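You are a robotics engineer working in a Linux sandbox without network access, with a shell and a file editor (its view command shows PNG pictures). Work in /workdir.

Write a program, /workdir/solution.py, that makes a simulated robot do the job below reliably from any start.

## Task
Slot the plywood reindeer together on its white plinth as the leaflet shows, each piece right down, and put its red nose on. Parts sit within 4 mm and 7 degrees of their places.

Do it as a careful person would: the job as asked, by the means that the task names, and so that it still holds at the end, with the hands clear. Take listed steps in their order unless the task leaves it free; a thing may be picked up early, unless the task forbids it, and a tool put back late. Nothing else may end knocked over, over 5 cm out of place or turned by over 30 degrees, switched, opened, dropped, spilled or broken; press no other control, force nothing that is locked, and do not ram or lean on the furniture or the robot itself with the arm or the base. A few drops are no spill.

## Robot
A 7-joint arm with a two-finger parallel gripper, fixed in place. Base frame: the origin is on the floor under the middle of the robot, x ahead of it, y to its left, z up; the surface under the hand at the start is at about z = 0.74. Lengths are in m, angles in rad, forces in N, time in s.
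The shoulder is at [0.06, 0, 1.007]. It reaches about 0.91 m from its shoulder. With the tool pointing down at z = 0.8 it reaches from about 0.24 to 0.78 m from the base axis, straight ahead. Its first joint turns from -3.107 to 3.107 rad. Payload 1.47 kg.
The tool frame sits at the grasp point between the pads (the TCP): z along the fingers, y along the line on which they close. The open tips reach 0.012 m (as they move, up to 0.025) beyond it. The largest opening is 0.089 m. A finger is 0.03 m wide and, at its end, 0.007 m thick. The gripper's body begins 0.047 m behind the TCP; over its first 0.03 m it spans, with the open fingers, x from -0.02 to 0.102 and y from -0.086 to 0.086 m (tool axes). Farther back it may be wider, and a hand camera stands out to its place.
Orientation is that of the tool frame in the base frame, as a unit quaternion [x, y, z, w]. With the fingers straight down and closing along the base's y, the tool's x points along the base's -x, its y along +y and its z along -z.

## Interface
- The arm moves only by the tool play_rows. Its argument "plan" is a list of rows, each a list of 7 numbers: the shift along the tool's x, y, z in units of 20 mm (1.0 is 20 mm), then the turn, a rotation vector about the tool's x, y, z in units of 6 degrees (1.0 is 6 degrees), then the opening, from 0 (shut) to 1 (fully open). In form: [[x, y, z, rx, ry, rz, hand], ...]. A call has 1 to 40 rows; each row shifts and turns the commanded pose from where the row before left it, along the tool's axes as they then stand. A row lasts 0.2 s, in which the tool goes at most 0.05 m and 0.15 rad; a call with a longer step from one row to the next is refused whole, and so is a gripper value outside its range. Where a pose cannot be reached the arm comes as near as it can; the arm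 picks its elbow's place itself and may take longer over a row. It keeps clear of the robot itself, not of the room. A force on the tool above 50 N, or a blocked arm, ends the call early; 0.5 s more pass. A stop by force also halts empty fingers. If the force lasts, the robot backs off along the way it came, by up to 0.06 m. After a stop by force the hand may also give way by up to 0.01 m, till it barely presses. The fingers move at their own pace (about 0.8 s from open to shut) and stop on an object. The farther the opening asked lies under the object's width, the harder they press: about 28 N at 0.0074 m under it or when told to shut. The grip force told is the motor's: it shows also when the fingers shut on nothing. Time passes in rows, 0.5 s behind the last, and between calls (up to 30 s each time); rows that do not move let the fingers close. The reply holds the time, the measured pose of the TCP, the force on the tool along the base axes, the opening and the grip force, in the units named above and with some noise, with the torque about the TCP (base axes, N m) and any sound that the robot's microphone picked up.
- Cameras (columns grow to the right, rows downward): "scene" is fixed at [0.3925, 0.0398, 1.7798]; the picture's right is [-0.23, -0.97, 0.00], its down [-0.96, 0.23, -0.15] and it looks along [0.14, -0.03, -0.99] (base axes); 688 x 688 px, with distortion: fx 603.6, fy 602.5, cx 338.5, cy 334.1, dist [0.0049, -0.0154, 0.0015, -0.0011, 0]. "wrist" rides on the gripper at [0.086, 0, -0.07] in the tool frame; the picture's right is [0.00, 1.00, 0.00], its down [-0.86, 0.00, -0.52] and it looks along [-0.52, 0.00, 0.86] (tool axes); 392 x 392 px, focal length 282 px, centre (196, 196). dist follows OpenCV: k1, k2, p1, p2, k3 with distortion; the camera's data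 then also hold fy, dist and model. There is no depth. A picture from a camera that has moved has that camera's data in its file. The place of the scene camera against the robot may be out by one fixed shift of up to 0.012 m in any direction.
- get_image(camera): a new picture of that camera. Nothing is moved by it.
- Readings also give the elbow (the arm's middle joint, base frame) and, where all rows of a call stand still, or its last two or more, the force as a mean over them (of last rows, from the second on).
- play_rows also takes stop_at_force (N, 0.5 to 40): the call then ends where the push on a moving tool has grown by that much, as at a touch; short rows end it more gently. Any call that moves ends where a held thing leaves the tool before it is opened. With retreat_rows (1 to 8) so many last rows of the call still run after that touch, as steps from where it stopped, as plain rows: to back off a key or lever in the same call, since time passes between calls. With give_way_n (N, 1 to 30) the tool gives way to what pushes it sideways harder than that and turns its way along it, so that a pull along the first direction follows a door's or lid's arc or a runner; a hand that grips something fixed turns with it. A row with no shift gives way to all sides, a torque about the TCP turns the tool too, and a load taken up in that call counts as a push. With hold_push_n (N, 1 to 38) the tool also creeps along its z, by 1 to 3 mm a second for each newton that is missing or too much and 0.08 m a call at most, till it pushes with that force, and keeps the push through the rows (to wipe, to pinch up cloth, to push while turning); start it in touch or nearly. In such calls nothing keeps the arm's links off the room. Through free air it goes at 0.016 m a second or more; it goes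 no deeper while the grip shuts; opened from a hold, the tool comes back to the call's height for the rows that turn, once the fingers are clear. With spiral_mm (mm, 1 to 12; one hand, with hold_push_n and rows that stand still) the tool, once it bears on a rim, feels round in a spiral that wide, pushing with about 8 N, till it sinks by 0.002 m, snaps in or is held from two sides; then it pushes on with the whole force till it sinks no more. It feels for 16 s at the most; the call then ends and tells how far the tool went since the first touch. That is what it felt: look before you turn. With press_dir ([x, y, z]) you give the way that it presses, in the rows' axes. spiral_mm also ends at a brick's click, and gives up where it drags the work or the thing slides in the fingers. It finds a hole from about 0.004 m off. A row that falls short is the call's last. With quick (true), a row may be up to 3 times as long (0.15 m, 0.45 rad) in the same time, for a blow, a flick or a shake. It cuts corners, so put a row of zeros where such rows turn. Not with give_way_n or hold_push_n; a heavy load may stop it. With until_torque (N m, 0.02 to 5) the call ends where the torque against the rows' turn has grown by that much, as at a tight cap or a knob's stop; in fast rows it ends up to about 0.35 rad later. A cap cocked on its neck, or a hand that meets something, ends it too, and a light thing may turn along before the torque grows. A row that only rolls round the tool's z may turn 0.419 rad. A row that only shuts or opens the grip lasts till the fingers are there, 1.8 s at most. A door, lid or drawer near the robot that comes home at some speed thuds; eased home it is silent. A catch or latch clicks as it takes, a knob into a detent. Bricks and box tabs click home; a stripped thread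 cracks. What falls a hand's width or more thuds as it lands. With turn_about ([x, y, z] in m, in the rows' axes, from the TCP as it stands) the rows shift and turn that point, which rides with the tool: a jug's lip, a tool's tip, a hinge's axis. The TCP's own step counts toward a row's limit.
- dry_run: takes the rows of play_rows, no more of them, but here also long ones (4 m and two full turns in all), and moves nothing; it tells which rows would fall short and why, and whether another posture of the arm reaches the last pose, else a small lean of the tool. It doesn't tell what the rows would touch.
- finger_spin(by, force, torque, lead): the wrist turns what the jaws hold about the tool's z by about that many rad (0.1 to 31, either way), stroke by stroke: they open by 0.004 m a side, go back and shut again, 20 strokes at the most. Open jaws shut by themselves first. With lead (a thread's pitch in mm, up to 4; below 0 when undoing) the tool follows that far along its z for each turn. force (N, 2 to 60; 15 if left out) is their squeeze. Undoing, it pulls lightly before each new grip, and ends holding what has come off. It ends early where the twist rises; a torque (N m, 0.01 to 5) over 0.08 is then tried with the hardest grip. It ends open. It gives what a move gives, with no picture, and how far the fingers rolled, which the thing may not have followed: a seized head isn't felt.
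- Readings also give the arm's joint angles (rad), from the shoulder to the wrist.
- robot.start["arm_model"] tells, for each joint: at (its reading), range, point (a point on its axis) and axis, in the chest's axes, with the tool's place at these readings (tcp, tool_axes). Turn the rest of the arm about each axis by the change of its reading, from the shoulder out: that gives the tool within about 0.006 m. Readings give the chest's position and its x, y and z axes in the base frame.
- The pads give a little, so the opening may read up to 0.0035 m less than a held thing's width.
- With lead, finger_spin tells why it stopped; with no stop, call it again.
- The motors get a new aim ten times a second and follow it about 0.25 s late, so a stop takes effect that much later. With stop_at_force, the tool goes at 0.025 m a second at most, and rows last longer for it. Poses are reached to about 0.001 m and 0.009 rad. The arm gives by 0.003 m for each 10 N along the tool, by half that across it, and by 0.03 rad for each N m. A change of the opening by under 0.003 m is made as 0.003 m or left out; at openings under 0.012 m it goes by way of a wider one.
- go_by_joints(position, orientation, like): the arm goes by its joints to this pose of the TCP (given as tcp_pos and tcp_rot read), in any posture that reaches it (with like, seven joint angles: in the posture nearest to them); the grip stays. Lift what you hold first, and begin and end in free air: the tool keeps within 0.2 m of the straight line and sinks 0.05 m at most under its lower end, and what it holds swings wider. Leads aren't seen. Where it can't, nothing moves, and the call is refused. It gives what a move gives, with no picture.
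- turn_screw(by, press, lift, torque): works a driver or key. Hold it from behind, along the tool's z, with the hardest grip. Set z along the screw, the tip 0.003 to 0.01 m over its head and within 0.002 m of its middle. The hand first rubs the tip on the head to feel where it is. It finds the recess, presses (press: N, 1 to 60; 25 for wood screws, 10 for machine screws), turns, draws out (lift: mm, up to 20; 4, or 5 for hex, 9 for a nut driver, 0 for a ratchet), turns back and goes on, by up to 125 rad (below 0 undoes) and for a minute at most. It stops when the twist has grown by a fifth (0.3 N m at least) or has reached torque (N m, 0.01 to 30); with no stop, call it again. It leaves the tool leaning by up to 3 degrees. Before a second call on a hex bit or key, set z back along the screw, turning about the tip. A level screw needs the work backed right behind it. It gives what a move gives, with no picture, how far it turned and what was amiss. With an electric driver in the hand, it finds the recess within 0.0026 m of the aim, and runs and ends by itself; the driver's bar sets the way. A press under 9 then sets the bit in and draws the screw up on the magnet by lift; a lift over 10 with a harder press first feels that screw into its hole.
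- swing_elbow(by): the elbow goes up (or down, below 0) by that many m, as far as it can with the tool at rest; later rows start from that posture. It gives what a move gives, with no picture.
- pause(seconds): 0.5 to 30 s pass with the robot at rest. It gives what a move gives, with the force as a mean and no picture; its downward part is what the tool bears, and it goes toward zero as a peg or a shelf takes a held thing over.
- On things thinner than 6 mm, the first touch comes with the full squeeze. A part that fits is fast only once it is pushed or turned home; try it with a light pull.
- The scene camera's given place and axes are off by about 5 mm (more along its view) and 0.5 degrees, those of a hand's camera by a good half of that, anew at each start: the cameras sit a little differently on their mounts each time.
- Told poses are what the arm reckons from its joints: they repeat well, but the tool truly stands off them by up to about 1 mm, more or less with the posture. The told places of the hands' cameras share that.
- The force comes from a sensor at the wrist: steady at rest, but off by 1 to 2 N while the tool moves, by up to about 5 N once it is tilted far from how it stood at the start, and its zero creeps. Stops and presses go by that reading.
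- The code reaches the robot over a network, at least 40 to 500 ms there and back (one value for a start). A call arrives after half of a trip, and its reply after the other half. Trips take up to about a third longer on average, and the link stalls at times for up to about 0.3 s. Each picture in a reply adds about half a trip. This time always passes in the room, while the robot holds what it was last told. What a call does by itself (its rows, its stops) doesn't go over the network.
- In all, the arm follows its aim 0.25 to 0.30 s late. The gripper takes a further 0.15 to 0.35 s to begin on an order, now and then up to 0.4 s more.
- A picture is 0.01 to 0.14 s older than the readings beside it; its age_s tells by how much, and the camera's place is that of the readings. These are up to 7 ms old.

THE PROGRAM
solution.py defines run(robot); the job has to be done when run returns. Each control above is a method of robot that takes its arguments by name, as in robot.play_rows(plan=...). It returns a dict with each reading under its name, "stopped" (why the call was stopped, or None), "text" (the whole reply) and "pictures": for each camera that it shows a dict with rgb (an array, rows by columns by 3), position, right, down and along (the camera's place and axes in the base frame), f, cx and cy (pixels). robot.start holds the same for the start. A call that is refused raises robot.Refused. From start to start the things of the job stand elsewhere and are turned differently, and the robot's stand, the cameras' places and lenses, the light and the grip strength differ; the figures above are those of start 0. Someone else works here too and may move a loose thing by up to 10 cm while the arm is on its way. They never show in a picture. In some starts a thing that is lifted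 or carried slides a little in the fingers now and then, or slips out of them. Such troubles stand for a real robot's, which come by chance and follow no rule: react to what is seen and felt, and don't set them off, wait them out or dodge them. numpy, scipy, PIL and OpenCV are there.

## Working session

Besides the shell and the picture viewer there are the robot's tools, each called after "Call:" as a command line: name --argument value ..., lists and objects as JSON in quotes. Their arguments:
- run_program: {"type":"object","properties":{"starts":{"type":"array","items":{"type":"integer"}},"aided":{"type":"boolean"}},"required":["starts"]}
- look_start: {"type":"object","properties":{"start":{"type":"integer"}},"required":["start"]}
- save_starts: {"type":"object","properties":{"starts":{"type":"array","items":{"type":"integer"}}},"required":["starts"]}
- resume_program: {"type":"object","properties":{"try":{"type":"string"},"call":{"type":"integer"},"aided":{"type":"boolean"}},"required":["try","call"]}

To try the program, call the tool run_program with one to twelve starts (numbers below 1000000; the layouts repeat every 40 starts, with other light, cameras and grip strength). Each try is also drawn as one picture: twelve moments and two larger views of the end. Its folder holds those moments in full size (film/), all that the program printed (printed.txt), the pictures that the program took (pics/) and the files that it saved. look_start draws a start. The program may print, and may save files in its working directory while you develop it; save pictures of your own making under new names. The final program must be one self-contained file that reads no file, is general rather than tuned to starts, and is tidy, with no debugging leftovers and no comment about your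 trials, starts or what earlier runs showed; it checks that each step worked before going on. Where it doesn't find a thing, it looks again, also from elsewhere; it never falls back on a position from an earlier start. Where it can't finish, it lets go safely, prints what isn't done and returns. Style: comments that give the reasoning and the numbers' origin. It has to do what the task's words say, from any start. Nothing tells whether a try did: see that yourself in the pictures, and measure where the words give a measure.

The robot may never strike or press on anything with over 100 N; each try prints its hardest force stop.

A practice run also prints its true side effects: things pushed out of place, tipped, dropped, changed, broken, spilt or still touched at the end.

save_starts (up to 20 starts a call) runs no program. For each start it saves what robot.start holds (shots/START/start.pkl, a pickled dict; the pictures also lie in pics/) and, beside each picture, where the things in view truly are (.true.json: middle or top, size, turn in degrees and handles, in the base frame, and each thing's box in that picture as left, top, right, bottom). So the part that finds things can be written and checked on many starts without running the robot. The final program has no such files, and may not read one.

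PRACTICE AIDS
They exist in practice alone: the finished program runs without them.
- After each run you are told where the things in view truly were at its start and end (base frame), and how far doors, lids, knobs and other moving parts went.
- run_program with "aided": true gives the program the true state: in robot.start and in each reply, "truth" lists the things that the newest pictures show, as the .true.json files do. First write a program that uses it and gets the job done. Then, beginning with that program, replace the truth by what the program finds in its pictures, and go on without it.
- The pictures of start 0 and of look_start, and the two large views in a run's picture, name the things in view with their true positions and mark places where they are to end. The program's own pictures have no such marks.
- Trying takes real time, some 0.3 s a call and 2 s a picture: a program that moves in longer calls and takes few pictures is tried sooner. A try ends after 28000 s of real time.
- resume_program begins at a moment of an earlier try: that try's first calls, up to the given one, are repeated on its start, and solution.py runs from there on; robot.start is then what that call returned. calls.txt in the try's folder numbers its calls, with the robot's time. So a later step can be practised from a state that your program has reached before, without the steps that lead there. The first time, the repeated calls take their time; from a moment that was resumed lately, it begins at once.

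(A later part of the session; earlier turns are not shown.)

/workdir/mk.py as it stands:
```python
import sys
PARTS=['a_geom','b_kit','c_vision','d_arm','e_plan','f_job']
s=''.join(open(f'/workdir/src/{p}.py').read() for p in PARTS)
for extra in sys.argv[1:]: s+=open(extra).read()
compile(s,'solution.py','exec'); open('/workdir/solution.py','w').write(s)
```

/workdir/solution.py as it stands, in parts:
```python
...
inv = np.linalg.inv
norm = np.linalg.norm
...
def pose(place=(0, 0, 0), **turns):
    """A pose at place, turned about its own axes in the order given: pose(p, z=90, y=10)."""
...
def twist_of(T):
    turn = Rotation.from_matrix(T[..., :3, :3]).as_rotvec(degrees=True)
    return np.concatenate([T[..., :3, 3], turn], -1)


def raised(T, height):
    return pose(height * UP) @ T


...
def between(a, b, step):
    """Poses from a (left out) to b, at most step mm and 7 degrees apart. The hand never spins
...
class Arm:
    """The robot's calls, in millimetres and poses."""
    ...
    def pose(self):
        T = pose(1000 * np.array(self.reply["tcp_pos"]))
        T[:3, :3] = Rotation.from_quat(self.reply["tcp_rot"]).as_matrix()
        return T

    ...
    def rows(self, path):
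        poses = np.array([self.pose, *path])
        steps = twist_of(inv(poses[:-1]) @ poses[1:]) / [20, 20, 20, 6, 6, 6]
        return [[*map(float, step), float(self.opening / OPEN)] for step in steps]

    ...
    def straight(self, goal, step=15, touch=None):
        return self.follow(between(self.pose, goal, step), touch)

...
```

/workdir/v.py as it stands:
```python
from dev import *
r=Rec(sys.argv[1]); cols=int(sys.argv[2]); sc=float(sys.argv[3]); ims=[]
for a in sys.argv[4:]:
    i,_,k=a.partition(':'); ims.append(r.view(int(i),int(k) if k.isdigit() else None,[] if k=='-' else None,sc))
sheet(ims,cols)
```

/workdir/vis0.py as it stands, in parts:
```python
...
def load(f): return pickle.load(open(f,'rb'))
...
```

```bash
cd /workdir && grep -E "fit plinth|locate ->" runs/023_start21/log.txt | cut -c1-150 | awk '$1>250' | head -60; python3 v.py 023_start21 3 1.1 2:7 3:7 6 7 10:11 11:12
```

```text
 252.1 c156  fit plinth [#42] 0.99 moved[-0.1  0.   0.  -0.   0.  -0.1]
 257.3 c160  fit plinth [#43] 0.99 moved[ 0.2  0.  -0.1  0.   0.   0. ]
 277.2 c169  fit plinth [#44 #45] 0.97 moved[-0.3  1.3 -0.6 -0.   0.1  0. ]
 277.2 c169 locate -> None  front legs: [582.4  66.7 813.5] yaw-179.8 tilt0.8 err[-0.6  0.7 -0.5] T:yaw-90.0 tilt0
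 288.1 c173 locate -> None  hind legs: [567.  375.3 799.4] yaw0.2 tilt0.7 err[ 0.   0.3 -0.6] T:yaw-90.0 tilt0
 307.6 c184  fit plinth+ [#50] 0.96 moved[ 0.1 -1.1 -0.1 -0.  -0.  -0.1]
 326.9 c193  fit plinth+ [#51 #52] 0.95 moved[-0.5  0.3 -0.8 -0.   0.1  0. ]
 326.9 c193 locate -> None  hind legs: [582.3 155.9 813.1] yaw0.5 tilt0.7 err[-0.7 -0.1 -0.9] T:yaw-90.0 tilt0
 341.4 c198 locate -> None  body: [697.1 360.1 810.1] yaw-90.1 tilt0.5 err[ 0.1 -1.9 -1.9] T:yaw-90.0 tilt0
 363.1 c209  fit plinth++ [#57] 0.93 moved[0.7 0.8 2.2 0.1 0.  0. ]
 385.4 c218  fit plinth++ [#58 #59] 0.83 moved[-0.8  0.  -0.3 -0.1 -0.1 -0. ]
 385.4 c218 locate -> None  body: [582.5  87.8 883.8] yaw-90.0 tilt0.7 err[-0.5 -1.2 -0.2] T:yaw-90.0 tilt0
 396.1 c222 locate -> None  saddle: [ 566.5 -145.   771.3] yaw-0.5 tilt0.6 err[-0.5  0.  -0.7] T:yaw-90.0 tilt0
 417.7 c233  fit plinth+++ [#64] 0.89 moved[ 0.4 -0.3 -0.6  0.  -0.  -0.3]
 438.8 c242  fit plinth+++ [#65 #66] 0.90 moved[-0.5 -0.3 -0.1  0.2 -0.3  0.5]
 438.8 c242 locate -> None  saddle: [582.1 119.  864.5] yaw-0.4 tilt0.6 err[ 0.1 -1.  -0.5] T:yaw-90.0 tilt0
 450.4 c246 locate -> None  ears: [ 566.1 -210.   763. ] yaw179.8 tilt0.3 err[-0.9  0.  -1. ] T:yaw-90.0 tilt0
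 468.8 c257  fit plinth++++ [#71] 0.94 moved[ 0.3  0.3  1.  -0.1  0.   0. ]
 486.2 c266  fit plinth++++ [#72 #73] 0.90 moved[-0.1  0.3 -0.4  0.1 -0.   0.1]
 515.4 c282  fit plinth++++ [#80 #81] 0.88 moved[ 1.1 -1.2  0.6  0.1  0.1 -0.4]
 515.4 c282 locate -> None (3.6s) ears: [665.6  43.2 757.2] yaw-118.1 tilt104.1 err[ 0.6 -0.8  0.2] T:yaw-28.0 tilt104
 536.6 c294  fit plinth++++ [#84] 0.91 moved[-0.   0.3 -1.7 -0.   0.1 -0. ]
 559.0 c303  fit plinth++++ [#85 #86] 0.84 moved[ 0.7  1.2  1.2 -0.1 -0.   0.3]
 559.0 c303 locate -> None  ears: [584.3  51.2 940.7] yaw-179.4 tilt0.6 err[ 0.3 -0.8  0.7] T:yaw90.0 tilt0
 568.5 c307 locate -> None  antlers: [567.4 -80.1 795.5] yaw-0.2 tilt0.4 err[ 0.4 -0.1  1.5] T:yaw-90.0 tilt0
 587.5 c318  fit plinth+++++ [#91] 0.80 moved[ 0.1 -0.5  0.  -0.1 -0.   0.1]
 607.2 c327  fit plinth+++++ [#92 #93] 0.86 moved[0.1 0.8 0.8 0.  0.  0.2]
 607.2 c327 locate -> None  antlers: [584.5  27.4 968.4] yaw0.4 tilt0.4 err[0.5 0.4 1.4] T:yaw-90.0 tilt0
 617.8 c331 locate -> None  nose: [ 687.7 -116.9  767.4] yaw-41.7 tilt0.0 err[ 0.7 -1.9  1.4] T:yaw-90.0 tilt0
 636.6 c342  fit plinth++++++ [#98] 0.72 moved[ 0.4 -1.7 -0.4  0.   0.  -0.4]
 651.0 c351  fit plinth++++++ [#99 #100] 0.79 moved[-0.3 -0.5  0.  -0.1 -0.  -0. ]
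 651.0 c351 locate -> None  nose: [585.3 -12.5 932.9] yaw-104.7 tilt0.5 err[ 1.3 -0.5 -1.1] T:yaw-139.0 tilt0
```

View /workdir/m.png

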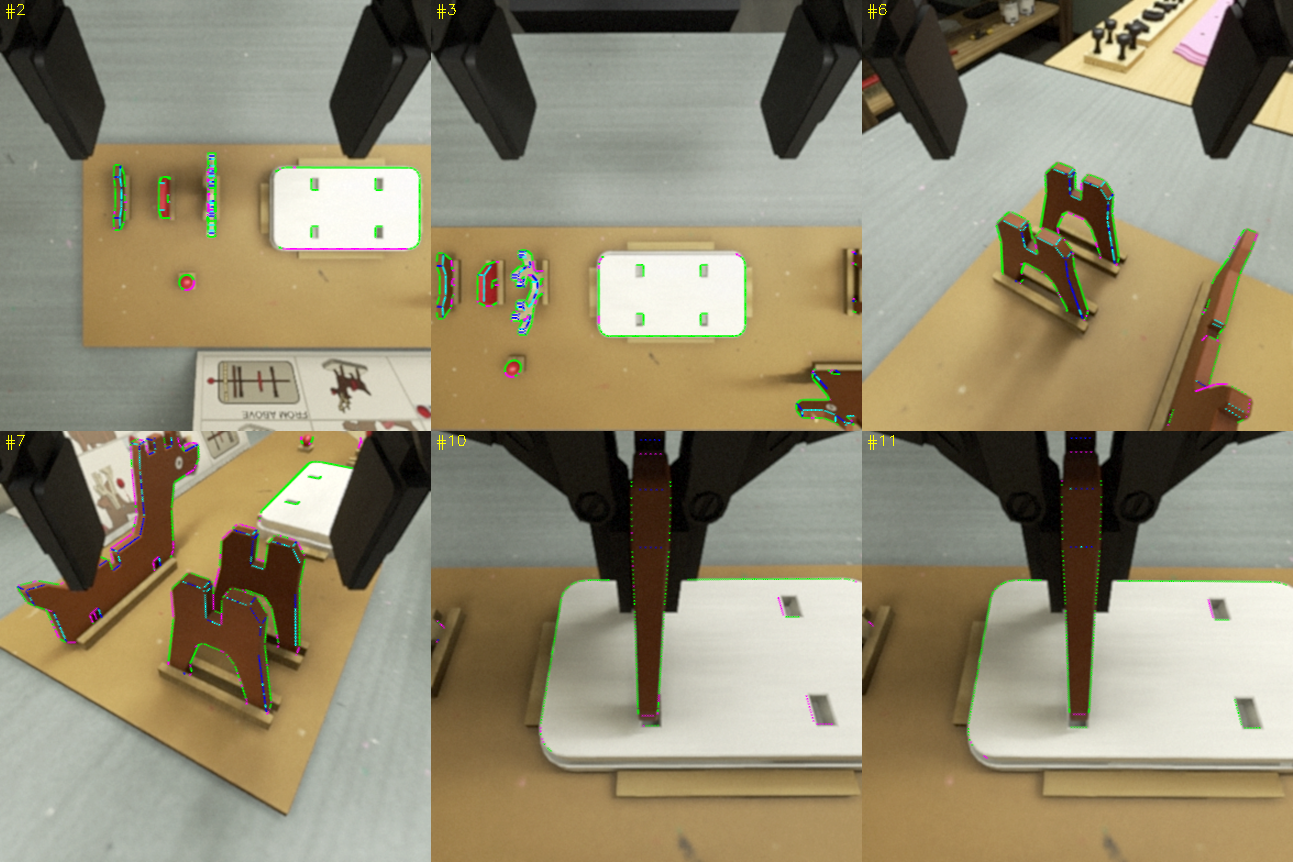

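```bash
cd /workdir && grep -E "choose|measure_in_hand|guarded True|locate ->|RAISED|fit plinth " runs/023_start21/log.txt | sed 's/  */ /g; s/measure_in_hand(front legs,/mih/; s/front legs//' | cut -c1-170 | awk '$1>85 && $1<280' | head -90
```

```text
 86.4 c48 mih #15) -> 0.92 [ 1.3 0.1 67.9 0.1 -176.4 0.3] *: [582.5 64.9 842.1] yaw179.7 tilt0.3 err[-1.5 -1.1 1.1] T:yaw-90.0 tilt3
 86.4 c48 fit plinth [#15] 0.92 moved[ 0.1 -0.5 0. 0. 0. 0. ]
 89.7 c50 guarded True off [-0. 0.3 15.7] [0.2 0. 0.3]
 91.3 c52 mih #16) -> 0.93 [ 1.4 0.1 67.6 0.1 -176.2 0.3] *: [581.6 64.7 841.9] yaw179.9 tilt0.3 err[-1.4 -0.3 1.9] T:yaw-90.0 tilt3
 91.3 c52 fit plinth [#16] 0.94 moved[ 0. 0.4 -0.1 0. 0. -0.1]
 94.5 c54 guarded True off [ 0.2 -0.5 17. ] [0. 0.1 0.2]
 96.2 c56 mih #17) -> 0.92 [ 1.5 0.2 67.3 0.1 -176. 0.3] *: [581.7 63.8 842.1] yaw179.8 tilt0.5 err[-1.3 -0.2 2.1] T:yaw-90.0 tilt4
 96.2 c56 fit plinth [#17] 0.95 moved[-0. 0. 0.2 0. 0. -0. ]
 99.2 c58 guarded True off [-0. -0.8 16.8] [ 0. -1.2 0.1]
 100.8 c60 mih #18) -> 0.91 [ 1.6 0.1 67.1 0.1 -175.6 0.2] *: [581.2 67.5 842.6] yaw179.8 tilt0.6 err[-1.8 -0.5 2.6] T:yaw-90.0 tilt4
 100.8 c60 fit plinth [#18] 0.95 moved[ 0.1 -0.1 0. 0. 0. 0. ]
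 103.9 c62 guarded True off [-0.2 0.1 16.8] [0. 0.3 0.2]
 105.6 c64 mih #19) -> 0.91 [ 1.7 0.2 67. 0.1 -175.4 0.2] *: [583.8 64.2 841.6] yaw179.8 tilt0.0 err[-1.2 -0.8 1.6] T:yaw-90.0 tilt4
 105.6 c64 fit plinth [#19] 0.91 moved[ 0.1 0. -0.1 0. 0. 0. ]
 108.8 c66 guarded True off [-1. -0.3 15. ] [-0.7 -0.1 0.4]
 110.4 c67 insert RAISED Setback('it does not go into its slot')
 116.0 c69 mih #20) -> 0.92 [ 1.9 0.2 66.9 0.1 -175.5 0.1] *: [401.3 -39.6 813.5] yaw-90.2 tilt0.1 err[ 0.3 -0.6 3.5] T:yaw0.0 tilt3
 118.3 c70 guarded True off [ 0.6 -0. 8.5] [-0.6 0.3 1.4]
 132.3 c77 locate -> None : [401.5 -35.9 791.2] yaw-90.4 tilt0.7 err[-0.5 1.1 0.2] T:yaw0.0 tilt0
 132.3 c78 choose() -> <SEAT grip(w9 c0 tip[-0. 0. 45.] z[ -0. 0. -10.]) to [581.8 64.6 833.6] spin-6 lean0> 
 145.6 c86 mih #24) -> 0.83 [ 0.1 -0. 69.5 179.7 -0.2 -0.3] *: [401.3 -37. 815.3] yaw-90.2 tilt0.6 err[ 0.3 -0. 0.3] T:yaw0.0 tilt0
 151.1 c88 mih #25) -> 0.87 [ -0. 0. 69.5 179.7 -0.1 0.9] *: [581.3 64.3 841.8] yaw-0.3 tilt0.6 err[-0.7 -0.7 0.8] T:yaw90.0 tilt0
 151.1 c88 fit plinth [#25] 0.98 moved[ 1.1 -0.4 0.2 0. 0. -0. ]
 154.3 c90 guarded True off [-0.3 -0. 11.6] [-0.7 -0.1 0.5]
 156.2 c92 mih #26) -> 0.92 [ -0. 0. 69.3 179.7 -0.1 1.8] *: [582.8 64.1 842.2] yaw0.3 tilt0.7 err[-1.2 -0.9 1.2] T:yaw90.0 tilt1
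 156.2 c92 fit plinth [#26] 0.99 moved[ 0. -0.1 0.2 0. -0. -0.1]
 159.4 c94 guarded True off [-0.7 0.3 12. ] [-0.7 0.1 0.1]
 161.2 c96 mih #27) -> 0.93 [ -0.1 0. 69. 179.7 -0.1 2.9] *: [583.2 64. 843. ] yaw-0.3 tilt0.7 err[-0.8 -1. 2. ] T:yaw90.0 tilt1
 161.2 c96 fit plinth [#27] 0.98 moved[0.1 0. 0. 0. 0. 0.1]
 164.6 c98 guarded True off [-1. 0.2 12.6] [-2.2 0.3 1.4]
 166.4 c100 mih #28) -> 0.89 [ -0.2 0. 68.7 179.7 -0.1 3.6] *: [584.4 63.5 842.8] yaw-0.2 tilt0.4 err[-0.6 -1.5 1.8] T:yaw90.0 tilt2
 166.4 c100 fit plinth [#28] 0.94 moved[ 0.3 -0. -0.1 0. 0. 0. ]
 169.6 c102 guarded True off [ 0.1 0.3 15.7] [-0.3 0.4 0.9]
 171.2 c104 mih #29) -> 0.92 [ -0.6 0. 68.5 179.8 -0. 4.4] *: [582.6 65. 842.1] yaw0.3 tilt0.3 err[-0.4 -1. 2.1] T:yaw91.0 tilt3
 171.2 c104 fit plinth [#29] 0.94 moved[-0.2 0. 0.1 0. 0. -0. ]
 174.2 c106 guarded True off [ 0.6 0.2 15.4] [-0.4 0.4 0.7]
 175.8 c108 mih #30) -> 0.92 [ -0.7 -0. 68.2 179.7 -0. 5.4] *: [583.1 64.5 842.5] yaw-0.3 tilt0.7 err[-0.9 -1.5 2.5] T:yaw90.0 tilt3
 175.8 c108 fit plinth [#30] 0.93 moved[ 0. 0.2 -0.2 0. 0. -0. ]
 179.1 c110 guarded True off [-0.5 -0.2 15.3] [-0.2 0.3 0.5]
 180.7 c112 mih #31) -> 0.92 [ -0.8 -0. 68.1 179.7 0. 6.2] *: [582.9 64.4 842.3] yaw-0.1 tilt0.2 err[-0.1 -1.6 2.3] T:yaw90.0 tilt4
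 180.7 c112 fit plinth [#31] 0.94 moved[ 0.1 -0.2 0.1 0. -0. -0. ]
 183.9 c114 guarded True off [ 0.4 0.3 16.3] [-0.2 0.2 0.8]
 185.6 c116 mih #32) -> 0.85 [ -0.9 -0. 67.9 179.7 0. 6.7] *: [582. 62.2 842.4] yaw-0.2 tilt0.2 err[-1. -0.8 2.4] T:yaw90.0 tilt4
 185.6 c116 fit plinth [#32] 0.93 moved[-0.2 -0. 0.1 0. 0. 0. ]
 188.7 c118 guarded True off [ 0.6 -0.4 16.9] [-0.2 0.5 -0.3]
 190.3 c120 mih #33) -> 0.85 [ -0.9 -0. 67.7 179.6 -0. 7. ] *: [583.2 65.9 843.1] yaw0.3 tilt0.6 err[-0.8 -1.1 3.1] T:yaw91.0 tilt4
 190.3 c120 fit plinth [#33] 0.91 moved[ 0. -0. -0. 0. 0. 0.]
 193.4 c122 guarded True off [-0.1 -0. 16.7] [-0.4 0.4 1.2]
 195.1 c124 mih #34) -> 0.92 [ -1. -0. 67.6 179.6 -0. 7.3] *: [583.8 64.4 842.6] yaw-0.2 tilt0.7 err[-1.2 -1.6 2.6] T:yaw90.0 tilt4
 195.1 c124 fit plinth [#34] 0.94 moved[ 0.2 0. 0.1 -0. 0. 0. ]
 198.3 c126 guarded True off [ 0.4 -0.1 16.7] [ 0. -0.1 0.2]
 199.9 c127 insert RAISED Setback('it does not go into its slot')
 205.4 c129 mih #35) -> 0.92 [ -1.2 -0. 68.8 179.6 -0. 7. ] *: [401.1 -38. 811.3] yaw90.1 tilt0.5 err[-0.9 -1. 0.3] T:yaw-180.0 tilt4
 207.7 c130 guarded True off [ 0.5 -0.6 6.8] [-0.7 0.2 1.9]
 221.9 c137 locate -> None : [403. -34. 790.6] yaw90.2 tilt0.6 err[-0. 1. -0.4] T:yaw-180.0 tilt0
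 221.9 c138 choose() -> <SEAT grip(w9 c0 tip[ 0. 0. 45.] z[ 0. 0. -10.]) to [583. 64. 834.2] spin-6 lean0> 
 235.6 c146 mih #39) -> 0.86 [ 0.1 0.2 69.7 0. 179.6 -0.3] *: [403.2 -35.1 814.7] yaw89.9 tilt0.6 err[-0.8 -0.1 -0.3] T:yaw-180.0 tilt0
 241.1 c148 mih #40) -> 0.88 [ 0.1 0.1 69.7 -0. -179.8 0.2] *: [582.5 64. 843.1] yaw-180.0 tilt0.6 err[-0.5 -1. 0.1] T:yaw-90.0 tilt0
 241.1 c148 fit plinth [#40] 0.99 moved[-1.1 0.5 -0.4 0. 0. -0. ]
 244.7 c150 guarded True off [-0.5 0.1 8.8] [-0.5 0.1 -0.1]
 246.6 c152 mih #41) -> 0.84 [ 0. 0.1 69.8 -0. -179.7 0.2] *: [582.7 64.2 842.6] yaw179.5 tilt0.5 err[-1.3 -0.8 -0.4] T:yaw-90.0 tilt1
 246.6 c152 fit plinth [#41] 0.99 moved[ 0.2 0.2 -0.2 -0. 0. 0.1]
 250.2 c154 guarded True off [-0.5 0.1 9.6] [-0.8 0.1 0.5]
 252.1 c156 mih #42) -> 0.89 [ 0.3 0.1 70.1 0. -179.5 0.4] *: [583.1 64.3 841.5] yaw180.0 tilt0.3 err[-0.9 -0.7 -0.5] T:yaw-90.0 tilt1
 252.1 c156 fit plinth [#42] 0.99 moved[-0.1 0. 0. -0. 0. -0.1]
 255.5 c158 guarded True off [0.7 0.1 9.8] [0.2 0.4 0.1]
 257.3 c160 mih #43) -> 0.90 [ 0.5 0.1 70.4 -0. -179.1 0.3] *: [582.1 64.3 841.4] yaw179.9 tilt0.5 err[-0.9 -0.7 -0.6] T:yaw-90.0 tilt1
 257.3 c160 fit plinth [#43] 0.99 moved[ 0.2 0. -0.1 0. 0. 0. ]
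 277.2 c169 fit plinth [#44 #45] 0.97 moved[-0.3 1.3 -0.6 -0. 0.1 0. ]
 277.2 c169 locate -> None : [582.4 66.7 813.5] yaw-179.8 tilt0.8 err[-0.6 0.7 -0.5] T:yaw-90.0 tilt0
```

```bash
cd /workdir && grep -E "insert\(|guarded|measure_in_hand" runs/020_start4/log.txt | sed 's/  */ /g' | cut -c1-130 | grep -A3 "insert(" | grep -v "^--"
```

```text
 90.1 c43 insert(front legs, <SEAT grip(w9 c6 tip[ 0. 0. 62.] z[ 0. 0. -10.]) to [582.4 14.3 849.1] spin-1 lean0>)
 90.1 c44 measure_in_hand(front legs, #17) -> 1.00 [ -0.2 0.4 86.6 0.4 180. 0.5] front legs*: [581.6 14.4 834.6] yaw-179.4 tilt0.4
 95.4 c47 guarded True off [ 0.5 -0.1 1.4] [-0.2 -0.1 0.6]
 149.6 c70 guarded False off [-0.2 -0.4 -0. ] [ 0.2 -0.3 -0.1]
 157.5 c74 insert(hind legs, <SEAT grip(w9 c0 tip[-0. 0. 45.] z[ -0. 0. -10.]) to [581.3 103.8 832.8] spin-9 lean0>)
 157.5 c75 measure_in_hand(hind legs, #27) -> 0.96 [ -0.4 -0.5 69.5 -179.9 0.3 -0.2] hind legs*: [582.1 103.8 836.2] yaw0.6 tilt0.
 162.6 c78 guarded True off [ 0.3 -0. 2.1] [0.1 0.2 0.9]
 195.7 c93 guarded False off [-0.3 0.1 -0.4] [ 0.5 -0.3 0. ]
 204.6 c97 insert(body, <SEAT grip(w9 c12 tip[58.3 0. 76.2] z[ -2. 0. -10.]) to [583.2 -4. 921.5] spin91 lean10>)
 204.6 c98 measure_in_hand(body, #34) -> 0.96 [ 62.6 0.4 99.7 -0.5 -169.7 0.3] body*: [582.3 34.8 938.8] yaw-89.0 tilt0.1 err[-0.7
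 212.1 c101 guarded True off [-0.1 -0.2 2.5] [ 0.6 -0.1 0.2]
 247.6 c116 guarded False off [-0.1 0.3 -0.1] [ 0.7 -0.2 -0.1]
 257.3 c120 insert(saddle, <SEAT grip(w9 c0 tip[-21.3 0. 14.2] z[ 2. 0. -10.]) to [556.4 65.9 880. ] spin-6 lean10>)
 257.3 c121 measure_in_hand(saddle, #41) -> 0.98 [ -25.2 -0.4 37.9 -178.7 0.6 -15.5] saddle*: [582.4 65.9 910. ] yaw1.1 tilt0.5 er
 264.2 c124 guarded False off [-0.2 0.2 2. ] [-0.2 -0.3 2.5]
 298.6 c139 guarded False off [ 0.8 0.2 -0.1] [ 0.7 -0.2 0.2]
 308.0 c143 insert(ears, <SEAT grip(w9 c0 tip[-23. 0. 11.5] z[ 0. 0. -10.]) to [606. -0.9 961. ] spin1 lean0>)
 308.0 c144 measure_in_hand(ears, #48) -> 0.99 [-23.4 0.4 35.6 0.8 179.8 0.1] ears*: [584.2 -1.8 972.4] yaw-178.9 tilt0.4 err[ 0.2
 314.1 c147 guarded False off [-0.1 0.3 1.8] [ 0.5 -0.4 3.2]
 345.4 c162 guarded False off [ 0.7 0.2 -0.2] [ 0.7 -0.2 -0.1]
 353.5 c166 insert(antlers, <SEAT grip(w9 c0 tip[-22. 0. 32.] z[ -0. 0. -10.]) to [561.2 -26. 978.2] spin4 lean0>)
 353.5 c167 measure_in_hand(antlers, #55) -> 0.74 [-22.2 -0.3 56.2 180. -0.3 -0.2] antlers*: [ 582.7 -24.9 1002.5] yaw1.2 tilt0.2 
 359.6 c170 guarded False off [-0. -0.9 1.3] [ 0.6 -0.6 2.4]
 391.2 c185 guarded False off [0.7 0.1 0.3] [ 0.8 0.2 -0.3]
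 399.6 c189 insert(nose, <SEAT grip(w21 c0 tip[-0. 0. 1.6] z[ 0. 0. -10.]) to [583.3 -63.6 951.3] spin-73 lean0>)
 399.6 c190 measure_in_hand(nose, #62) -> 0.76 [ -0. -0.7 26.4 -163.2 75.9 -0. ] nose*: [582.6 -64.2 955. ] yaw-29.1 tilt0.2 err[ 
 405.0 c193 guarded False off [0.1 0.1 1.4] [ 0.7 -0.2 1. ]
```

```bash
cd /workdir && cat > ex6.py <<'E'
def run(robot):
    np.set_printoptions(precision=1, suppress=True, linewidth=200)
    arm = Arm.__new__(Arm); arm.robot = robot; arm.reply = robot.start; arm.opening = 0
    H = arm.pose; DEPTH = __DEPTH__; NAME = __NAME__
    def truth():
        t = robot.get_image(camera='wrist')['truth']; t = t['things'] if isinstance(t, dict) else t
        return ' '.join(f"{x['name'][-5:]}{np.array(x['centre'])*1000} {x.get('tilt')}" for x in t if any(n in x['name'] for n in NAME) and norm(np.array(x['centre'][:2])*1000-H[:2,3])<120)
    print(truth())
    for off in __OFFS__:
        for mode in __MODES__:
            S = pose((*off, 0)) @ H
            arm.straight(S, 5)
            goal = raised(S, -DEPTH - 1.5)
            path = between(arm.pose, goal, 3)
            r = arm.reply = robot.play_rows(plan=arm.rows([*path, goal, goal]), **mode)
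            print(off, list(mode.values()), 'left', (arm.pose[:3, 3] - goal[:3, 3] - [0, 0, 1.5]), 'turn', twist_of(inv(goal) @ arm.pose)[3:], np.array(r['ft_force']), (r['stopped'] or '')[:40], truth())
            arm.straight(raised(arm.pose, H[2, 3] - arm.pose[2, 3]), 5)
    arm.straight(H, 5); print(truth())
E
python3 mk.py ex6.py 2>/dev/null; sed -i "s/__DEPTH__/20.6/; s/__NAME__/['legs','plinth']/; s/__OFFS__/[(0,0),(1.5,0),(-1.5,0),(0,1.5),(0,-1),(2.5,0),(-2.5,0),(0,2.5),(0,-2)]/; s/__MODES__/[dict(stop_at_force=4),dict(stop_at_force=10),dict(stop_at_force=10,give_way_n=2)]/" solution.py
```

```text
(no output)
```

Call:
resume_program --try "020_start4" --call 44 --aided true

```text
start 4: the program ran to its end; ended at 231 s after 111 calls; force stops 1, the hardest at 50 N; side effects: deer legs2 is still touched; picture: runs/024_start4/film.png
truly, at the start (base frame, m): pair of reindeer legs middle [0.567, 0.385, 0.8], turned -90.0 degrees; pair of reindeer legs middle [0.567, 0.325, 0.8], turned -90.0 degrees; reindeer body middle [0.697, 0.312, 0.812], turned -90.0 degrees; reindeer saddle middle [0.567, -0.195, 0.772], turned -90.0 degrees; reindeer ears middle [0.567, -0.26, 0.764], turned -90.0 degrees; reindeer antlers middle [0.567, -0.13, 0.794], turned -90.0 degrees; reindeer nose middle [0.687, -0.165, 0.766], turned -90.0 degrees; reindeer plinth middle [0.582, 0.06, 0.762], turned -90.0 degrees; reindeer work board middle [0.637, 0.06, 0.752], turned -90.0 degrees; reindeer leaflet middle [0.896, 0.049, 0.873], turned -90.0 degrees
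truly, at the end (base frame, m): pair of reindeer legs middle [0.567, 0.385, 0.8], turned -90.0 degrees; pair of reindeer legs middle [0.582, 0.015, 0.835], turned -90.0 degrees; reindeer body middle [0.697, 0.312, 0.812], turned -90.0 degrees; reindeer saddle middle [0.567, -0.195, 0.772], turned -90.0 degrees; reindeer ears middle [0.567, -0.26, 0.764], turned -90.0 degrees; reindeer antlers middle [0.567, -0.13, 0.794], turned -90.0 degrees; reindeer nose middle [0.687, -0.165, 0.766], turned -90.0 degrees; reindeer plinth middle [0.581, 0.059, 0.762], turned -90.0 degrees; reindeer work board middle [0.637, 0.06, 0.752], turned -90.0 degrees; reindeer leaflet middle [0.896, 0.049, 0.873], turned -90.0 degrees
n row 7: the force on the tool   legs[583.  16. 826.] 1 linth[581.  59. 762.] 0
(0, -1) [4] left [ 0.2 -0.2 11.4] turn [0. 0. 0.] [ 0.3 -0.3  0.8] stopped in row 6: the force on the tool   legs[583.  14. 826.] 1 linth[581.  59. 762.] 0
(0, -1) [10] left [0.3 1.  8.8] turn [ 0.  -0.2 -0. ] [-0.4 -0.3  0. ] stopped in row 7: the force on the tool   legs[582.  15. 824.] 1 linth[581.  59. 762.] 0
(0, -1) [10, 2] left [-0.2  0.3  8.2] turn [ 0.3  0.  -0. ] [-0.1 -0.1  0. ] stopped in row 8: the force on the tool   legs[582.  14. 823.] 0 linth[581.  59. 762.] 0
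(2.5, 0) [4] left [ 0.2 -0.2 10.7] turn [ 0.  -0.3 -0.1] [ 0.4 -0.4 -0.1] stopped in row 6: the force on the tool   legs[585.  15. 825.] 1 linth[582.  59. 762.] 0
(2.5, 0) [10] left [ 0.2 -0.8 11. ] turn [-0.   0.1  0.5] [-0.2 -0.3  0.2] stopped in row 7: the force on the tool   legs[585.  14. 826.] 1 linth[582.  59. 762.] 0
(2.5, 0) [10, 2] left [-0.6 -0.4 10. ] turn [ 0.2 -0.3 -0.1] [-0.2 -0.4  0. ] stopped in row 7: the force on the tool   legs[584.  15. 825.] 1 linth[582.  59. 762.] 0
(-2.5, 0) [4] left [ 0.7 -0.1 -0.7] turn [-0.   0.3  0. ] [ 1.4 -0.1  0.7] stopped in row 10: the force on the tool  legs[581.  15. 814.] 1 linth[581.  59. 762.] 0
(-2.5, 0) [10] left [ 0.7 -0.5 -0.7] turn [-0.1  0.1  0. ] [2.7 0.9 1.5]   legs[581.  14. 814.] 0 linth[581.  59. 762.] 0
(-2.5, 0) [10, 2] left [ 0.7 -0.4 -0.8] turn [ 0.2  0.  -0. ] [ 1.1 -0.3  2.3]   legs[581.  14. 814.] 0 linth[581.  59. 762.] 0
(0, 2.5) [4] left [ 0.6  0.4 11.3] turn [-0.1 -0.1 -0. ] [ 0.3 -0.3  0.3] stopped in row 6: the force on the tool   legs[583.  18. 826.] 1 linth[581.  59. 762.] 0
(0, 2.5) [10] left [ 0.7 -0.6 10.9] turn [0.2 0.2 0. ] [ 0.1 -0.2  0.5] stopped in row 7: the force on the tool   legs[583.  17. 826.] 0 linth[581.  59. 762.] 0
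(0, 2.5) [10, 2] left [ 0.8 -0.3 11.3] turn [-0.   0.2  0. ] [ 0.1 -0.4  0.5] stopped in row 7: the force on the tool   legs[583.  17. 826.] 1 linth[581.  59. 762.] 0
(0, -2) [4] left [-0.3 -0.8 11.1] turn [-0.   0.2  0. ] [ 0.2 -0.1  0.5] stopped in row 6: the force on the tool   legs[582.  12. 826.] 1 linth[581.  59. 762.] 0
(0, -2) [10] left [-0.2  0.1 11. ] turn [-0.   0.2  0. ] [ 0.  -0.2  1.2] stopped in row 7: the force on the tool   legs[582.  13. 826.] 1 linth[581.  59. 762.] 0
(0, -2) [10, 2] left [ 0.4 -0.1 11. ] turn [-0.1  0.2  0. ] [ 0.2 -0.1  0.4] stopped in row 8: the force on the tool   legs[583.  13. 826.] 1 linth[581.  59. 762.] 0
 legs[582.  15. 835.] 1 linth[581.  59. 762.] 0
```

```bash
cd /workdir && cut -c1-170 runs/024_start4/printed.txt | sed 's/stopped in row/r/; s/: the force on the tool//' | head -14; python3 - <<'E'
import pickle,numpy as np
d=pickle.load(open('shots/4/start.pkl','rb')); print(d['text'])
E
```

```text
 legs[582.  15. 835.] 0 linth[582.  60. 762.] 0
(0, 0) [4] left [0.3 0.3 8.6] turn [ 0.  -0.1 -0. ] [ 0.  -0.3  0.1] r 7   legs[583.  15. 823.] 0 linth[582.  60. 762.] 0
(0, 0) [10] left [-0.5 -0.4 -0.1] turn [0.2 0.2 0. ] [0.6 0.8 2.7]   legs[582.  15. 814.] 0 linth[582.  60. 762.] 0
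(0, 0) [10, 2] left [0.  0.1 8.3] turn [ 0.  -0.1 -0. ] [ 0.1 -0.2 -0.3] r 7   legs[582.  15. 823.] 0 linth[582.  59. 762.] 0
(1.5, 0) [4] left [-0.1  0.1  9.2] turn [ 0.  -0.1 -0. ] [ 0.  -0.3 -0.2] r 6   legs[584.  15. 824.] 0 linth[582.  59. 762.] 0
(1.5, 0) [10] left [0.1 0.1 9.2] turn [ 0.  -0.1 -0. ] [-0.2 -0.3  0.1] r 7   legs[584.  15. 824.] 1 linth[582.  59. 762.] 0
(1.5, 0) [10, 2] left [-0.3  0.2  8.8] turn [ 0.  -0.1 -0. ] [-0.1 -0.2  0.1] r 8   legs[584.  15. 823.] 1 linth[582.  59. 762.] 0
(-1.5, 0) [4] left [0.7 0.  8.9] turn [0. 0. 0.] [ 0.2 -0.2 -0.2] r 7   legs[581.  15. 823.] 1 linth[582.  59. 762.] 0
(-1.5, 0) [10] left [ 0.4 -0.2 -0.2] turn [0. 0. 0.] [ 0.5 -0.3  1.2]   legs[581.  15. 814.] 1 linth[582.  59. 762.] 0
(-1.5, 0) [10, 2] left [ 0.6  0.  -0.3] turn [0. 0. 0.] [-0.1 -0.3  2.8]   legs[581.  15. 814.] 1 linth[581.  59. 762.] 0
(0, 1.5) [4] left [ 0.3 -0.2 11.8] turn [0.1 0.  0. ] [ 0.2 -0.3  0.5] r 6   legs[583.  16. 826.] 1 linth[581.  59. 762.] 0
(0, 1.5) [10] left [ 1.1 -0.2 11.6] turn [0. 0. 0.] [ 0.  -0.2  0.7] r 7   legs[583.  16. 826.] 1 linth[581.  59. 762.] 0
(0, 1.5) [10, 2] left [ 0.7 -0.2 11.5] turn [0. 0. 0.] [ 0.2 -0.4  0.6] r 7   legs[583.  16. 826.] 1 linth[581.  59. 762.] 0
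(0, -1) [4] left [ 0.2 -0.2 11.4] turn [0. 0. 0.] [ 0.3 -0.3  0.8] r 6   legs[583.  14. 826.] 1 linth[581.  59. 762.] 0
t: 0.0
tcp_pos: [0.5049, 0.0212, 1.0259]
tcp_rot: [0.0, 1.0, -0.002, 0.0]
ft_force: [0.0, 0.0, 0.0]
wrist_torque: [0.0, 0.0, 0.0]
width: 0.0888
grip_force: 0.2
joint angles: [1.587, -0.574, -1.244, 1.963, -0.552, 1.412, -2.644]
elbow: [0.112, -0.1439, 1.2619]
chest position: [-0.0001, 0.0001, 1.0069]
chest axes: [[1.0, -0.0002, 0.0], [0.0002, 1.0, 0.0], [0.0, 0.0, 1.0]]
```

```bash
cd /workdir && cat > ex7.py <<'E'
def run(robot):
    np.set_printoptions(precision=1, suppress=True, linewidth=200)
    arm = Arm.__new__(Arm); arm.robot = robot; arm.reply = robot.start; arm.opening = 0
    H = arm.pose; DEPTH = __DEPTH__; NAME = __NAME__
    def truth():
        t = robot.get_image(camera='wrist')['truth']; t = t['things'] if isinstance(t, dict) else t
        return ' '.join(f"{x['name'][-3:]}{np.array(x['centre'])*1000} {x.get('tilt')}" for x in t if any(n in x['name'] for n in NAME) and norm(np.array(x['centre'][:2])*1000-H[:2,3])<150)
    print(truth())
    left = lambda: arm.pose[2, 3] - H[2, 3] + DEPTH
    for mode in __MODES__:
        for off in __OFFS__:
            S = pose((*off, 0)) @ H
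            arm.straight(S, 5)
            goal = raised(S, -DEPTH - 1.5)
            arm.straight(goal, 3, touch=4); first = left(); t0 = arm.reply['t']; note = ''
            down = (-arm.pose[2, :3]).tolist()
            if first > 2:
                if mode[0] == 'spiral':
                    r = arm.reply = robot.play_rows(plan=[[0] * 7] * 3, hold_push_n=mode[1], spiral_mm=mode[2], press_dir=down)
                    note = (r['stopped'] or '')[:120] + str([v for k, v in r.items() if 'spiral' in k or 'felt' in k])
                else:
                    note = []
                    for k in range(1, 20):
                        xy = 0.55 * np.sqrt(k) * np.array([np.cos(2.4 * k), np.sin(2.4 * k)])
                        T = pose((*xy, arm.pose[2, 3] - S[2, 3])) @ S
                        r = arm.reply = robot.play_rows(plan=arm.rows([T] * 3), hold_push_n=mode[1], press_dir=down)
                        note.append(round(left(), 1))
                        if left() < first - 5 or left() < 2: break
                    note = ' '.join(map(str, note))
            print(mode, off, f'first {first:.1f} left {left():.1f} t {arm.reply["t"]-t0:.0f}', arm.pose[:2, 3] - H[:2, 3], np.array(arm.reply['ft_force']), truth(), note)
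            arm.straight(raised(arm.pose, H[2, 3] - arm.pose[2, 3]), 5)
    arm.straight(H, 5); print(truth())
E
python3 mk.py ex7.py; sed -i "s/__DEPTH__/20.6/; s/__NAME__/['legs','plinth']/; s/__OFFS__/[(1.5,0),(0,1.5),(-1.5,-1.5),(2.5,0),(0,-2.5)]/; s/__MODES__/[('step',3),('spiral',5,3)]/" solution.py
```

```text
(no output)
```

Call:
resume_program --try "020_start4" --call 44 --aided true

```text
start 4: the program ran to its end; ended at 254 s after 117 calls; force stops 0; side effects: deer legs2 is still touched; picture: runs/025_start4/film.png
truly, at the start (base frame, m): pair of reindeer legs middle [0.567, 0.385, 0.8], turned -90.0 degrees; pair of reindeer legs middle [0.567, 0.325, 0.8], turned -90.0 degrees; reindeer body middle [0.697, 0.312, 0.812], turned -90.0 degrees; reindeer saddle middle [0.567, -0.195, 0.772], turned -90.0 degrees; reindeer ears middle [0.567, -0.26, 0.764], turned -90.0 degrees; reindeer antlers middle [0.567, -0.13, 0.794], turned -90.0 degrees; reindeer nose middle [0.687, -0.165, 0.766], turned -90.0 degrees; reindeer plinth middle [0.582, 0.06, 0.762], turned -90.0 degrees; reindeer work board middle [0.637, 0.06, 0.752], turned -90.0 degrees; reindeer leaflet middle [0.896, 0.049, 0.873], turned -90.0 degrees
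truly, at the end (base frame, m): pair of reindeer legs middle [0.567, 0.385, 0.8], turned -90.0 degrees; pair of reindeer legs middle [0.582, 0.015, 0.835], turned -90.0 degrees; reindeer body middle [0.697, 0.312, 0.812], turned -90.0 degrees; reindeer saddle middle [0.567, -0.195, 0.772], turned -90.0 degrees; reindeer ears middle [0.567, -0.26, 0.764], turned -90.0 degrees; reindeer antlers middle [0.567, -0.13, 0.794], turned -90.0 degrees; reindeer nose middle [0.687, -0.165, 0.766], turned -90.0 degrees; reindeer plinth middle [0.582, 0.061, 0.762], turned -90.0 degrees; reindeer work board middle [0.637, 0.06, 0.752], turned -90.0 degrees; reindeer leaflet middle [0.896, 0.049, 0.873], turned -90.0 degrees
egs[582.  15. 835.] 0 nth[582.  60. 762.] 0
('step', 3) (1.5, 0) first 10.5 left 4.5 t 18 [1.4 0.6] [-2.8 -1.1  1.4] egs[584.  15. 818.] 1 nth[583.  60. 762.] 0 10.4 10.1 10.1 9.1 9.4 9.3 9.4 9.5 9.3 9.3 9.6 7.8 6.1 4.5
('step', 3) (0, 1.5) first 0.2 left 0.2 t 0 [0.4 1.4] [ 0.3 -0.3  0.4] egs[583.  16. 814.] 1 nth[583.  60. 762.] 0 
('step', 3) (-1.5, -1.5) first 12.4 left 10.4 t 24 [-1.9  1. ] [ 1.  -0.4  0.2] egs[581.  16. 825.] 1 nth[583.  60. 762.] 0 12.0 12.1 12.5 12.3 12.6 12.3 11.9 12.2 12.0 12.2 12.1 11.9 12.2 12.2 12.0 12.2 12.0 12.0 10.4
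('step', 3) (2.5, 0) first 10.3 left 9.6 t 24 [2.4 1. ] [-4.  -1.5  3.8] egs[584.  15. 824.] 1 nth[583.  60. 762.] 0 10.1 10.1 10.3 9.9 10.0 9.6 9.9 10.3 10.1 10.2 10.3 10.1 10.2 10.1 9.8 10.3 9.3 9.4 9.6
('step', 3) (0, -2.5) first 12.0 left 12.0 t 24 [ 0.2 -1. ] [ 1.4 -1.   2.5] egs[583.  14. 826.] 1 nth[583.  60. 762.] 0 12.1 12.1 12.3 12.1 12.2 12.1 12.0 12.2 12.2 12.3 12.2 12.1 12.0 12.0 12.0 12.0 12.1 12.0 12.0
('spiral', 5, 3) (1.5, 0) first 0.1 left 0.1 t 0 [1.5 0. ] [-0.3 -0.1  2. ] egs[584.  15. 814.] 1 nth[583.  60. 762.] 0 
('spiral', 5, 3) (0, 1.5) first -0.1 left -0.1 t 0 [0.2 1.2] [ 0.2 -0.8  2.7] egs[583.  16. 814.] 0 nth[583.  60. 762.] 0 
('spiral', 5, 3) (-1.5, -1.5) first 11.5 left 0.1 t 5 [0.3 1.7] [ 0.6 -0.4  0.2] egs[583.  16. 814.] 0 nth[582.  61. 762.] 0 stopped in row 3: it sank and bears again, or is held from two sides; the commanded pose is now the measured one[]
('spiral', 5, 3) (2.5, 0) first 11.8 left -0.1 t 6 [1.2 2.6] [ 0.4 -0.4  0.1] egs[584.  17. 814.] 1 nth[583.  61. 762.] 0 stopped in row 3: it sank and bears again, or is held from two sides; the commanded pose is now the measured one[]
('spiral', 5, 3) (0, -2.5) first 11.8 left -0.2 t 8 [-0.8  1. ] [ 0.3 -0.2  0.7] egs[582.  16. 814.] 1 nth[582.  61. 762.] 0 stopped in row 3: it sank and bears again, or is held from two sides; the commanded pose is now the measured one[]
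egs[582.  15. 835.] 1 nth[582.  61. 762.] 0
```

```bash
cd /workdir && cut -c1-330 runs/025_start4/printed.txt
```

```text
egs[582.  15. 835.] 0 nth[582.  60. 762.] 0
('step', 3) (1.5, 0) first 10.5 left 4.5 t 18 [1.4 0.6] [-2.8 -1.1  1.4] egs[584.  15. 818.] 1 nth[583.  60. 762.] 0 10.4 10.1 10.1 9.1 9.4 9.3 9.4 9.5 9.3 9.3 9.6 7.8 6.1 4.5
('step', 3) (0, 1.5) first 0.2 left 0.2 t 0 [0.4 1.4] [ 0.3 -0.3  0.4] egs[583.  16. 814.] 1 nth[583.  60. 762.] 0 
('step', 3) (-1.5, -1.5) first 12.4 left 10.4 t 24 [-1.9  1. ] [ 1.  -0.4  0.2] egs[581.  16. 825.] 1 nth[583.  60. 762.] 0 12.0 12.1 12.5 12.3 12.6 12.3 11.9 12.2 12.0 12.2 12.1 11.9 12.2 12.2 12.0 12.2 12.0 12.0 10.4
('step', 3) (2.5, 0) first 10.3 left 9.6 t 24 [2.4 1. ] [-4.  -1.5  3.8] egs[584.  15. 824.] 1 nth[583.  60. 762.] 0 10.1 10.1 10.3 9.9 10.0 9.6 9.9 10.3 10.1 10.2 10.3 10.1 10.2 10.1 9.8 10.3 9.3 9.4 9.6
('step', 3) (0, -2.5) first 12.0 left 12.0 t 24 [ 0.2 -1. ] [ 1.4 -1.   2.5] egs[583.  14. 826.] 1 nth[583.  60. 762.] 0 12.1 12.1 12.3 12.1 12.2 12.1 12.0 12.2 12.2 12.3 12.2 12.1 12.0 12.0 12.0 12.0 12.1 12.0 12.0
('spiral', 5, 3) (1.5, 0) first 0.1 left 0.1 t 0 [1.5 0. ] [-0.3 -0.1  2. ] egs[584.  15. 814.] 1 nth[583.  60. 762.] 0 
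('spiral', 5, 3) (0, 1.5) first -0.1 left -0.1 t 0 [0.2 1.2] [ 0.2 -0.8  2.7] egs[583.  16. 814.] 0 nth[583.  60. 762.] 0 
('spiral', 5, 3) (-1.5, -1.5) first 11.5 left 0.1 t 5 [0.3 1.7] [ 0.6 -0.4  0.2] egs[583.  16. 814.] 0 nth[582.  61. 762.] 0 stopped in row 3: it sank and bears again, or is held from two sides; the commanded pose is now the measured one[]
('spiral', 5, 3) (2.5, 0) first 11.8 left -0.1 t 6 [1.2 2.6] [ 0.4 -0.4  0.1] egs[584.  17. 814.] 1 nth[583.  61. 762.] 0 stopped in row 3: it sank and bears again, or is held from two sides; the commanded pose is now the measured one[]
('spiral', 5, 3) (0, -2.5) first 11.8 left -0.2 t 8 [-0.8  1. ] [ 0.3 -0.2  0.7] egs[582.  16. 814.] 1 nth[582.  61. 762.] 0 stopped in row 3: it sank and bears again, or is held from two sides; the commanded pose is now the measured one[]
egs[582.  15. 835.] 1 nth[582.  61. 762.] 0
```

```bash
cd /workdir && sed -i "s/note = (r\['stopped'\] or '')\[:120\]/note = (r['stopped'] or '')[18:70]/" ex7.py && python3 mk.py ex7.py; sed -i "s/__DEPTH__/20.6/; s/__NAME__/['legs','plinth']/; s/__OFFS__/[(1.5,0),(2.5,0),(-2.5,0),(3,2),(-3,-2),(0,3),(2,-2),(-2,2),(4,0),(-4,0)]/; s/__MODES__/[('spiral',6,4)]/" solution.py
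```

```text
(no output)
```

Call:
resume_program --try "020_start4" --call 44 --aided true

```text
start 4: the program ran to its end; ended at 220 s after 53 calls; force stops 0; side effects: deer legs2 is still touched; picture: runs/026_start4/film.png
truly, at the start (base frame, m): pair of reindeer legs middle [0.567, 0.385, 0.8], turned -90.0 degrees; pair of reindeer legs middle [0.567, 0.325, 0.8], turned -90.0 degrees; reindeer body middle [0.697, 0.312, 0.812], turned -90.0 degrees; reindeer saddle middle [0.567, -0.195, 0.772], turned -90.0 degrees; reindeer ears middle [0.567, -0.26, 0.764], turned -90.0 degrees; reindeer antlers middle [0.567, -0.13, 0.794], turned -90.0 degrees; reindeer nose middle [0.687, -0.165, 0.766], turned -90.0 degrees; reindeer plinth middle [0.582, 0.06, 0.762], turned -90.0 degrees; reindeer work board middle [0.637, 0.06, 0.752], turned -90.0 degrees; reindeer leaflet middle [0.896, 0.049, 0.873], turned -90.0 degrees
truly, at the end (base frame, m): pair of reindeer legs middle [0.567, 0.385, 0.8], turned -90.0 degrees; pair of reindeer legs middle [0.583, 0.014, 0.836], turned -90.0 degrees; reindeer body middle [0.697, 0.312, 0.812], turned -90.0 degrees; reindeer saddle middle [0.567, -0.195, 0.772], turned -90.0 degrees; reindeer ears middle [0.567, -0.26, 0.764], turned -90.0 degrees; reindeer antlers middle [0.567, -0.13, 0.794], turned -90.0 degrees; reindeer nose middle [0.687, -0.165, 0.766], turned -90.0 degrees; reindeer plinth middle [0.581, 0.059, 0.762], turned -90.0 degrees; reindeer work board middle [0.637, 0.06, 0.752], turned -90.0 degrees; reindeer leaflet middle [0.896, 0.049, 0.873], turned -90.0 degrees
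egs[582.  15. 835.] 0 nth[582.  60. 762.] 0
('spiral', 6, 4) (1.5, 0) first 10.5 left 0.1 t 4 [-0.1 -0.4] [-0.1 -0.3  0.8] egs[582.  15. 814.] 0 nth[582.  60. 762.] 0 it sank and bears again, or is held from two sides; []
('spiral', 6, 4) (2.5, 0) first 11.1 left 0.3 t 5 [ 0.6 -0.8] [ 0.  -0.1  0.8] egs[583.  14. 814.] 0 nth[583.  59. 762.] 0 it sank and bears again, or is held from two sides; []
('spiral', 6, 4) (-2.5, 0) first 10.4 left 0.3 t 3 [-1.7  0.5] [ 0.1 -0.5  0.5] egs[581.  15. 814.] 1 nth[581.  59. 762.] 0 it sank and bears again, or is held from two sides; []
('spiral', 6, 4) (3, 2) first 12.1 left 0.1 t 6 [ 0.5 -0.2] [0.  0.1 0.2] egs[583.  15. 814.] 0 nth[582.  60. 762.] 0 it sank and bears again, or is held from two sides; []
('spiral', 6, 4) (-3, -2) first 11.9 left -0.1 t 6 [-1.3  1. ] [ 0.2 -0.5  0.6] egs[581.  16. 814.] 1 nth[581.  60. 762.] 0 it sank and bears again, or is held from two sides; []
('spiral', 6, 4) (0, 3) first 11.9 left -0.1 t 6 [-1.1  0. ] [ 0.3 -0.4  0.6] egs[581.  15. 814.] 0 nth[581.  60. 762.] 0 it sank and bears again, or is held from two sides; []
('spiral', 6, 4) (2, -2) first 11.7 left -0.4 t 6 [0.1 1.2] [ 0.2 -0.4  0.9] egs[583.  16. 814.] 1 nth[582.  61. 762.] 0 it sank and bears again, or is held from two sides; []
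('spiral', 6, 4) (-2, 2) first 8.6 left 0.1 t 18 [-3.5  0.2] [ 8.2 -2.4  6. ] egs[580.  15. 815.] 1 nth[581.  59. 763.] 1 []
('spiral', 6, 4) (4, 0) first 14.8 left -1.2 t 17 [ 0.5 -2.6] [0.4 0.  0.4] egs[583.  13. 814.] 1 nth[583.  59. 762.] 0 it sank and bears again, or is held from two sides; []
('spiral', 6, 4) (-4, 0) first 10.7 left -1.4 t 4 [-1.4  1.1] [ 0.6 -0.3  0.5] egs[581.  15. 814.] 1 nth[581.  59. 762.] 0 it sank and bears again, or is held from two sides; []
egs[583.  14. 836.] 1 nth[581.  59. 762.] 0
```

```bash
cd /workdir && python3 mk.py ex7.py; sed -i "s/__DEPTH__/35.5/; s/__NAME__/['antlers','body']/; s/__OFFS__/[(0,0),(2,0),(-2,0),(0,2),(0,-2),(3.5,0),(-3.5,0),(0,3.5),(0,-3.5)]/; s/__MODES__/[('spiral',6,4)]/" solution.py
```

```text
(no output)
```

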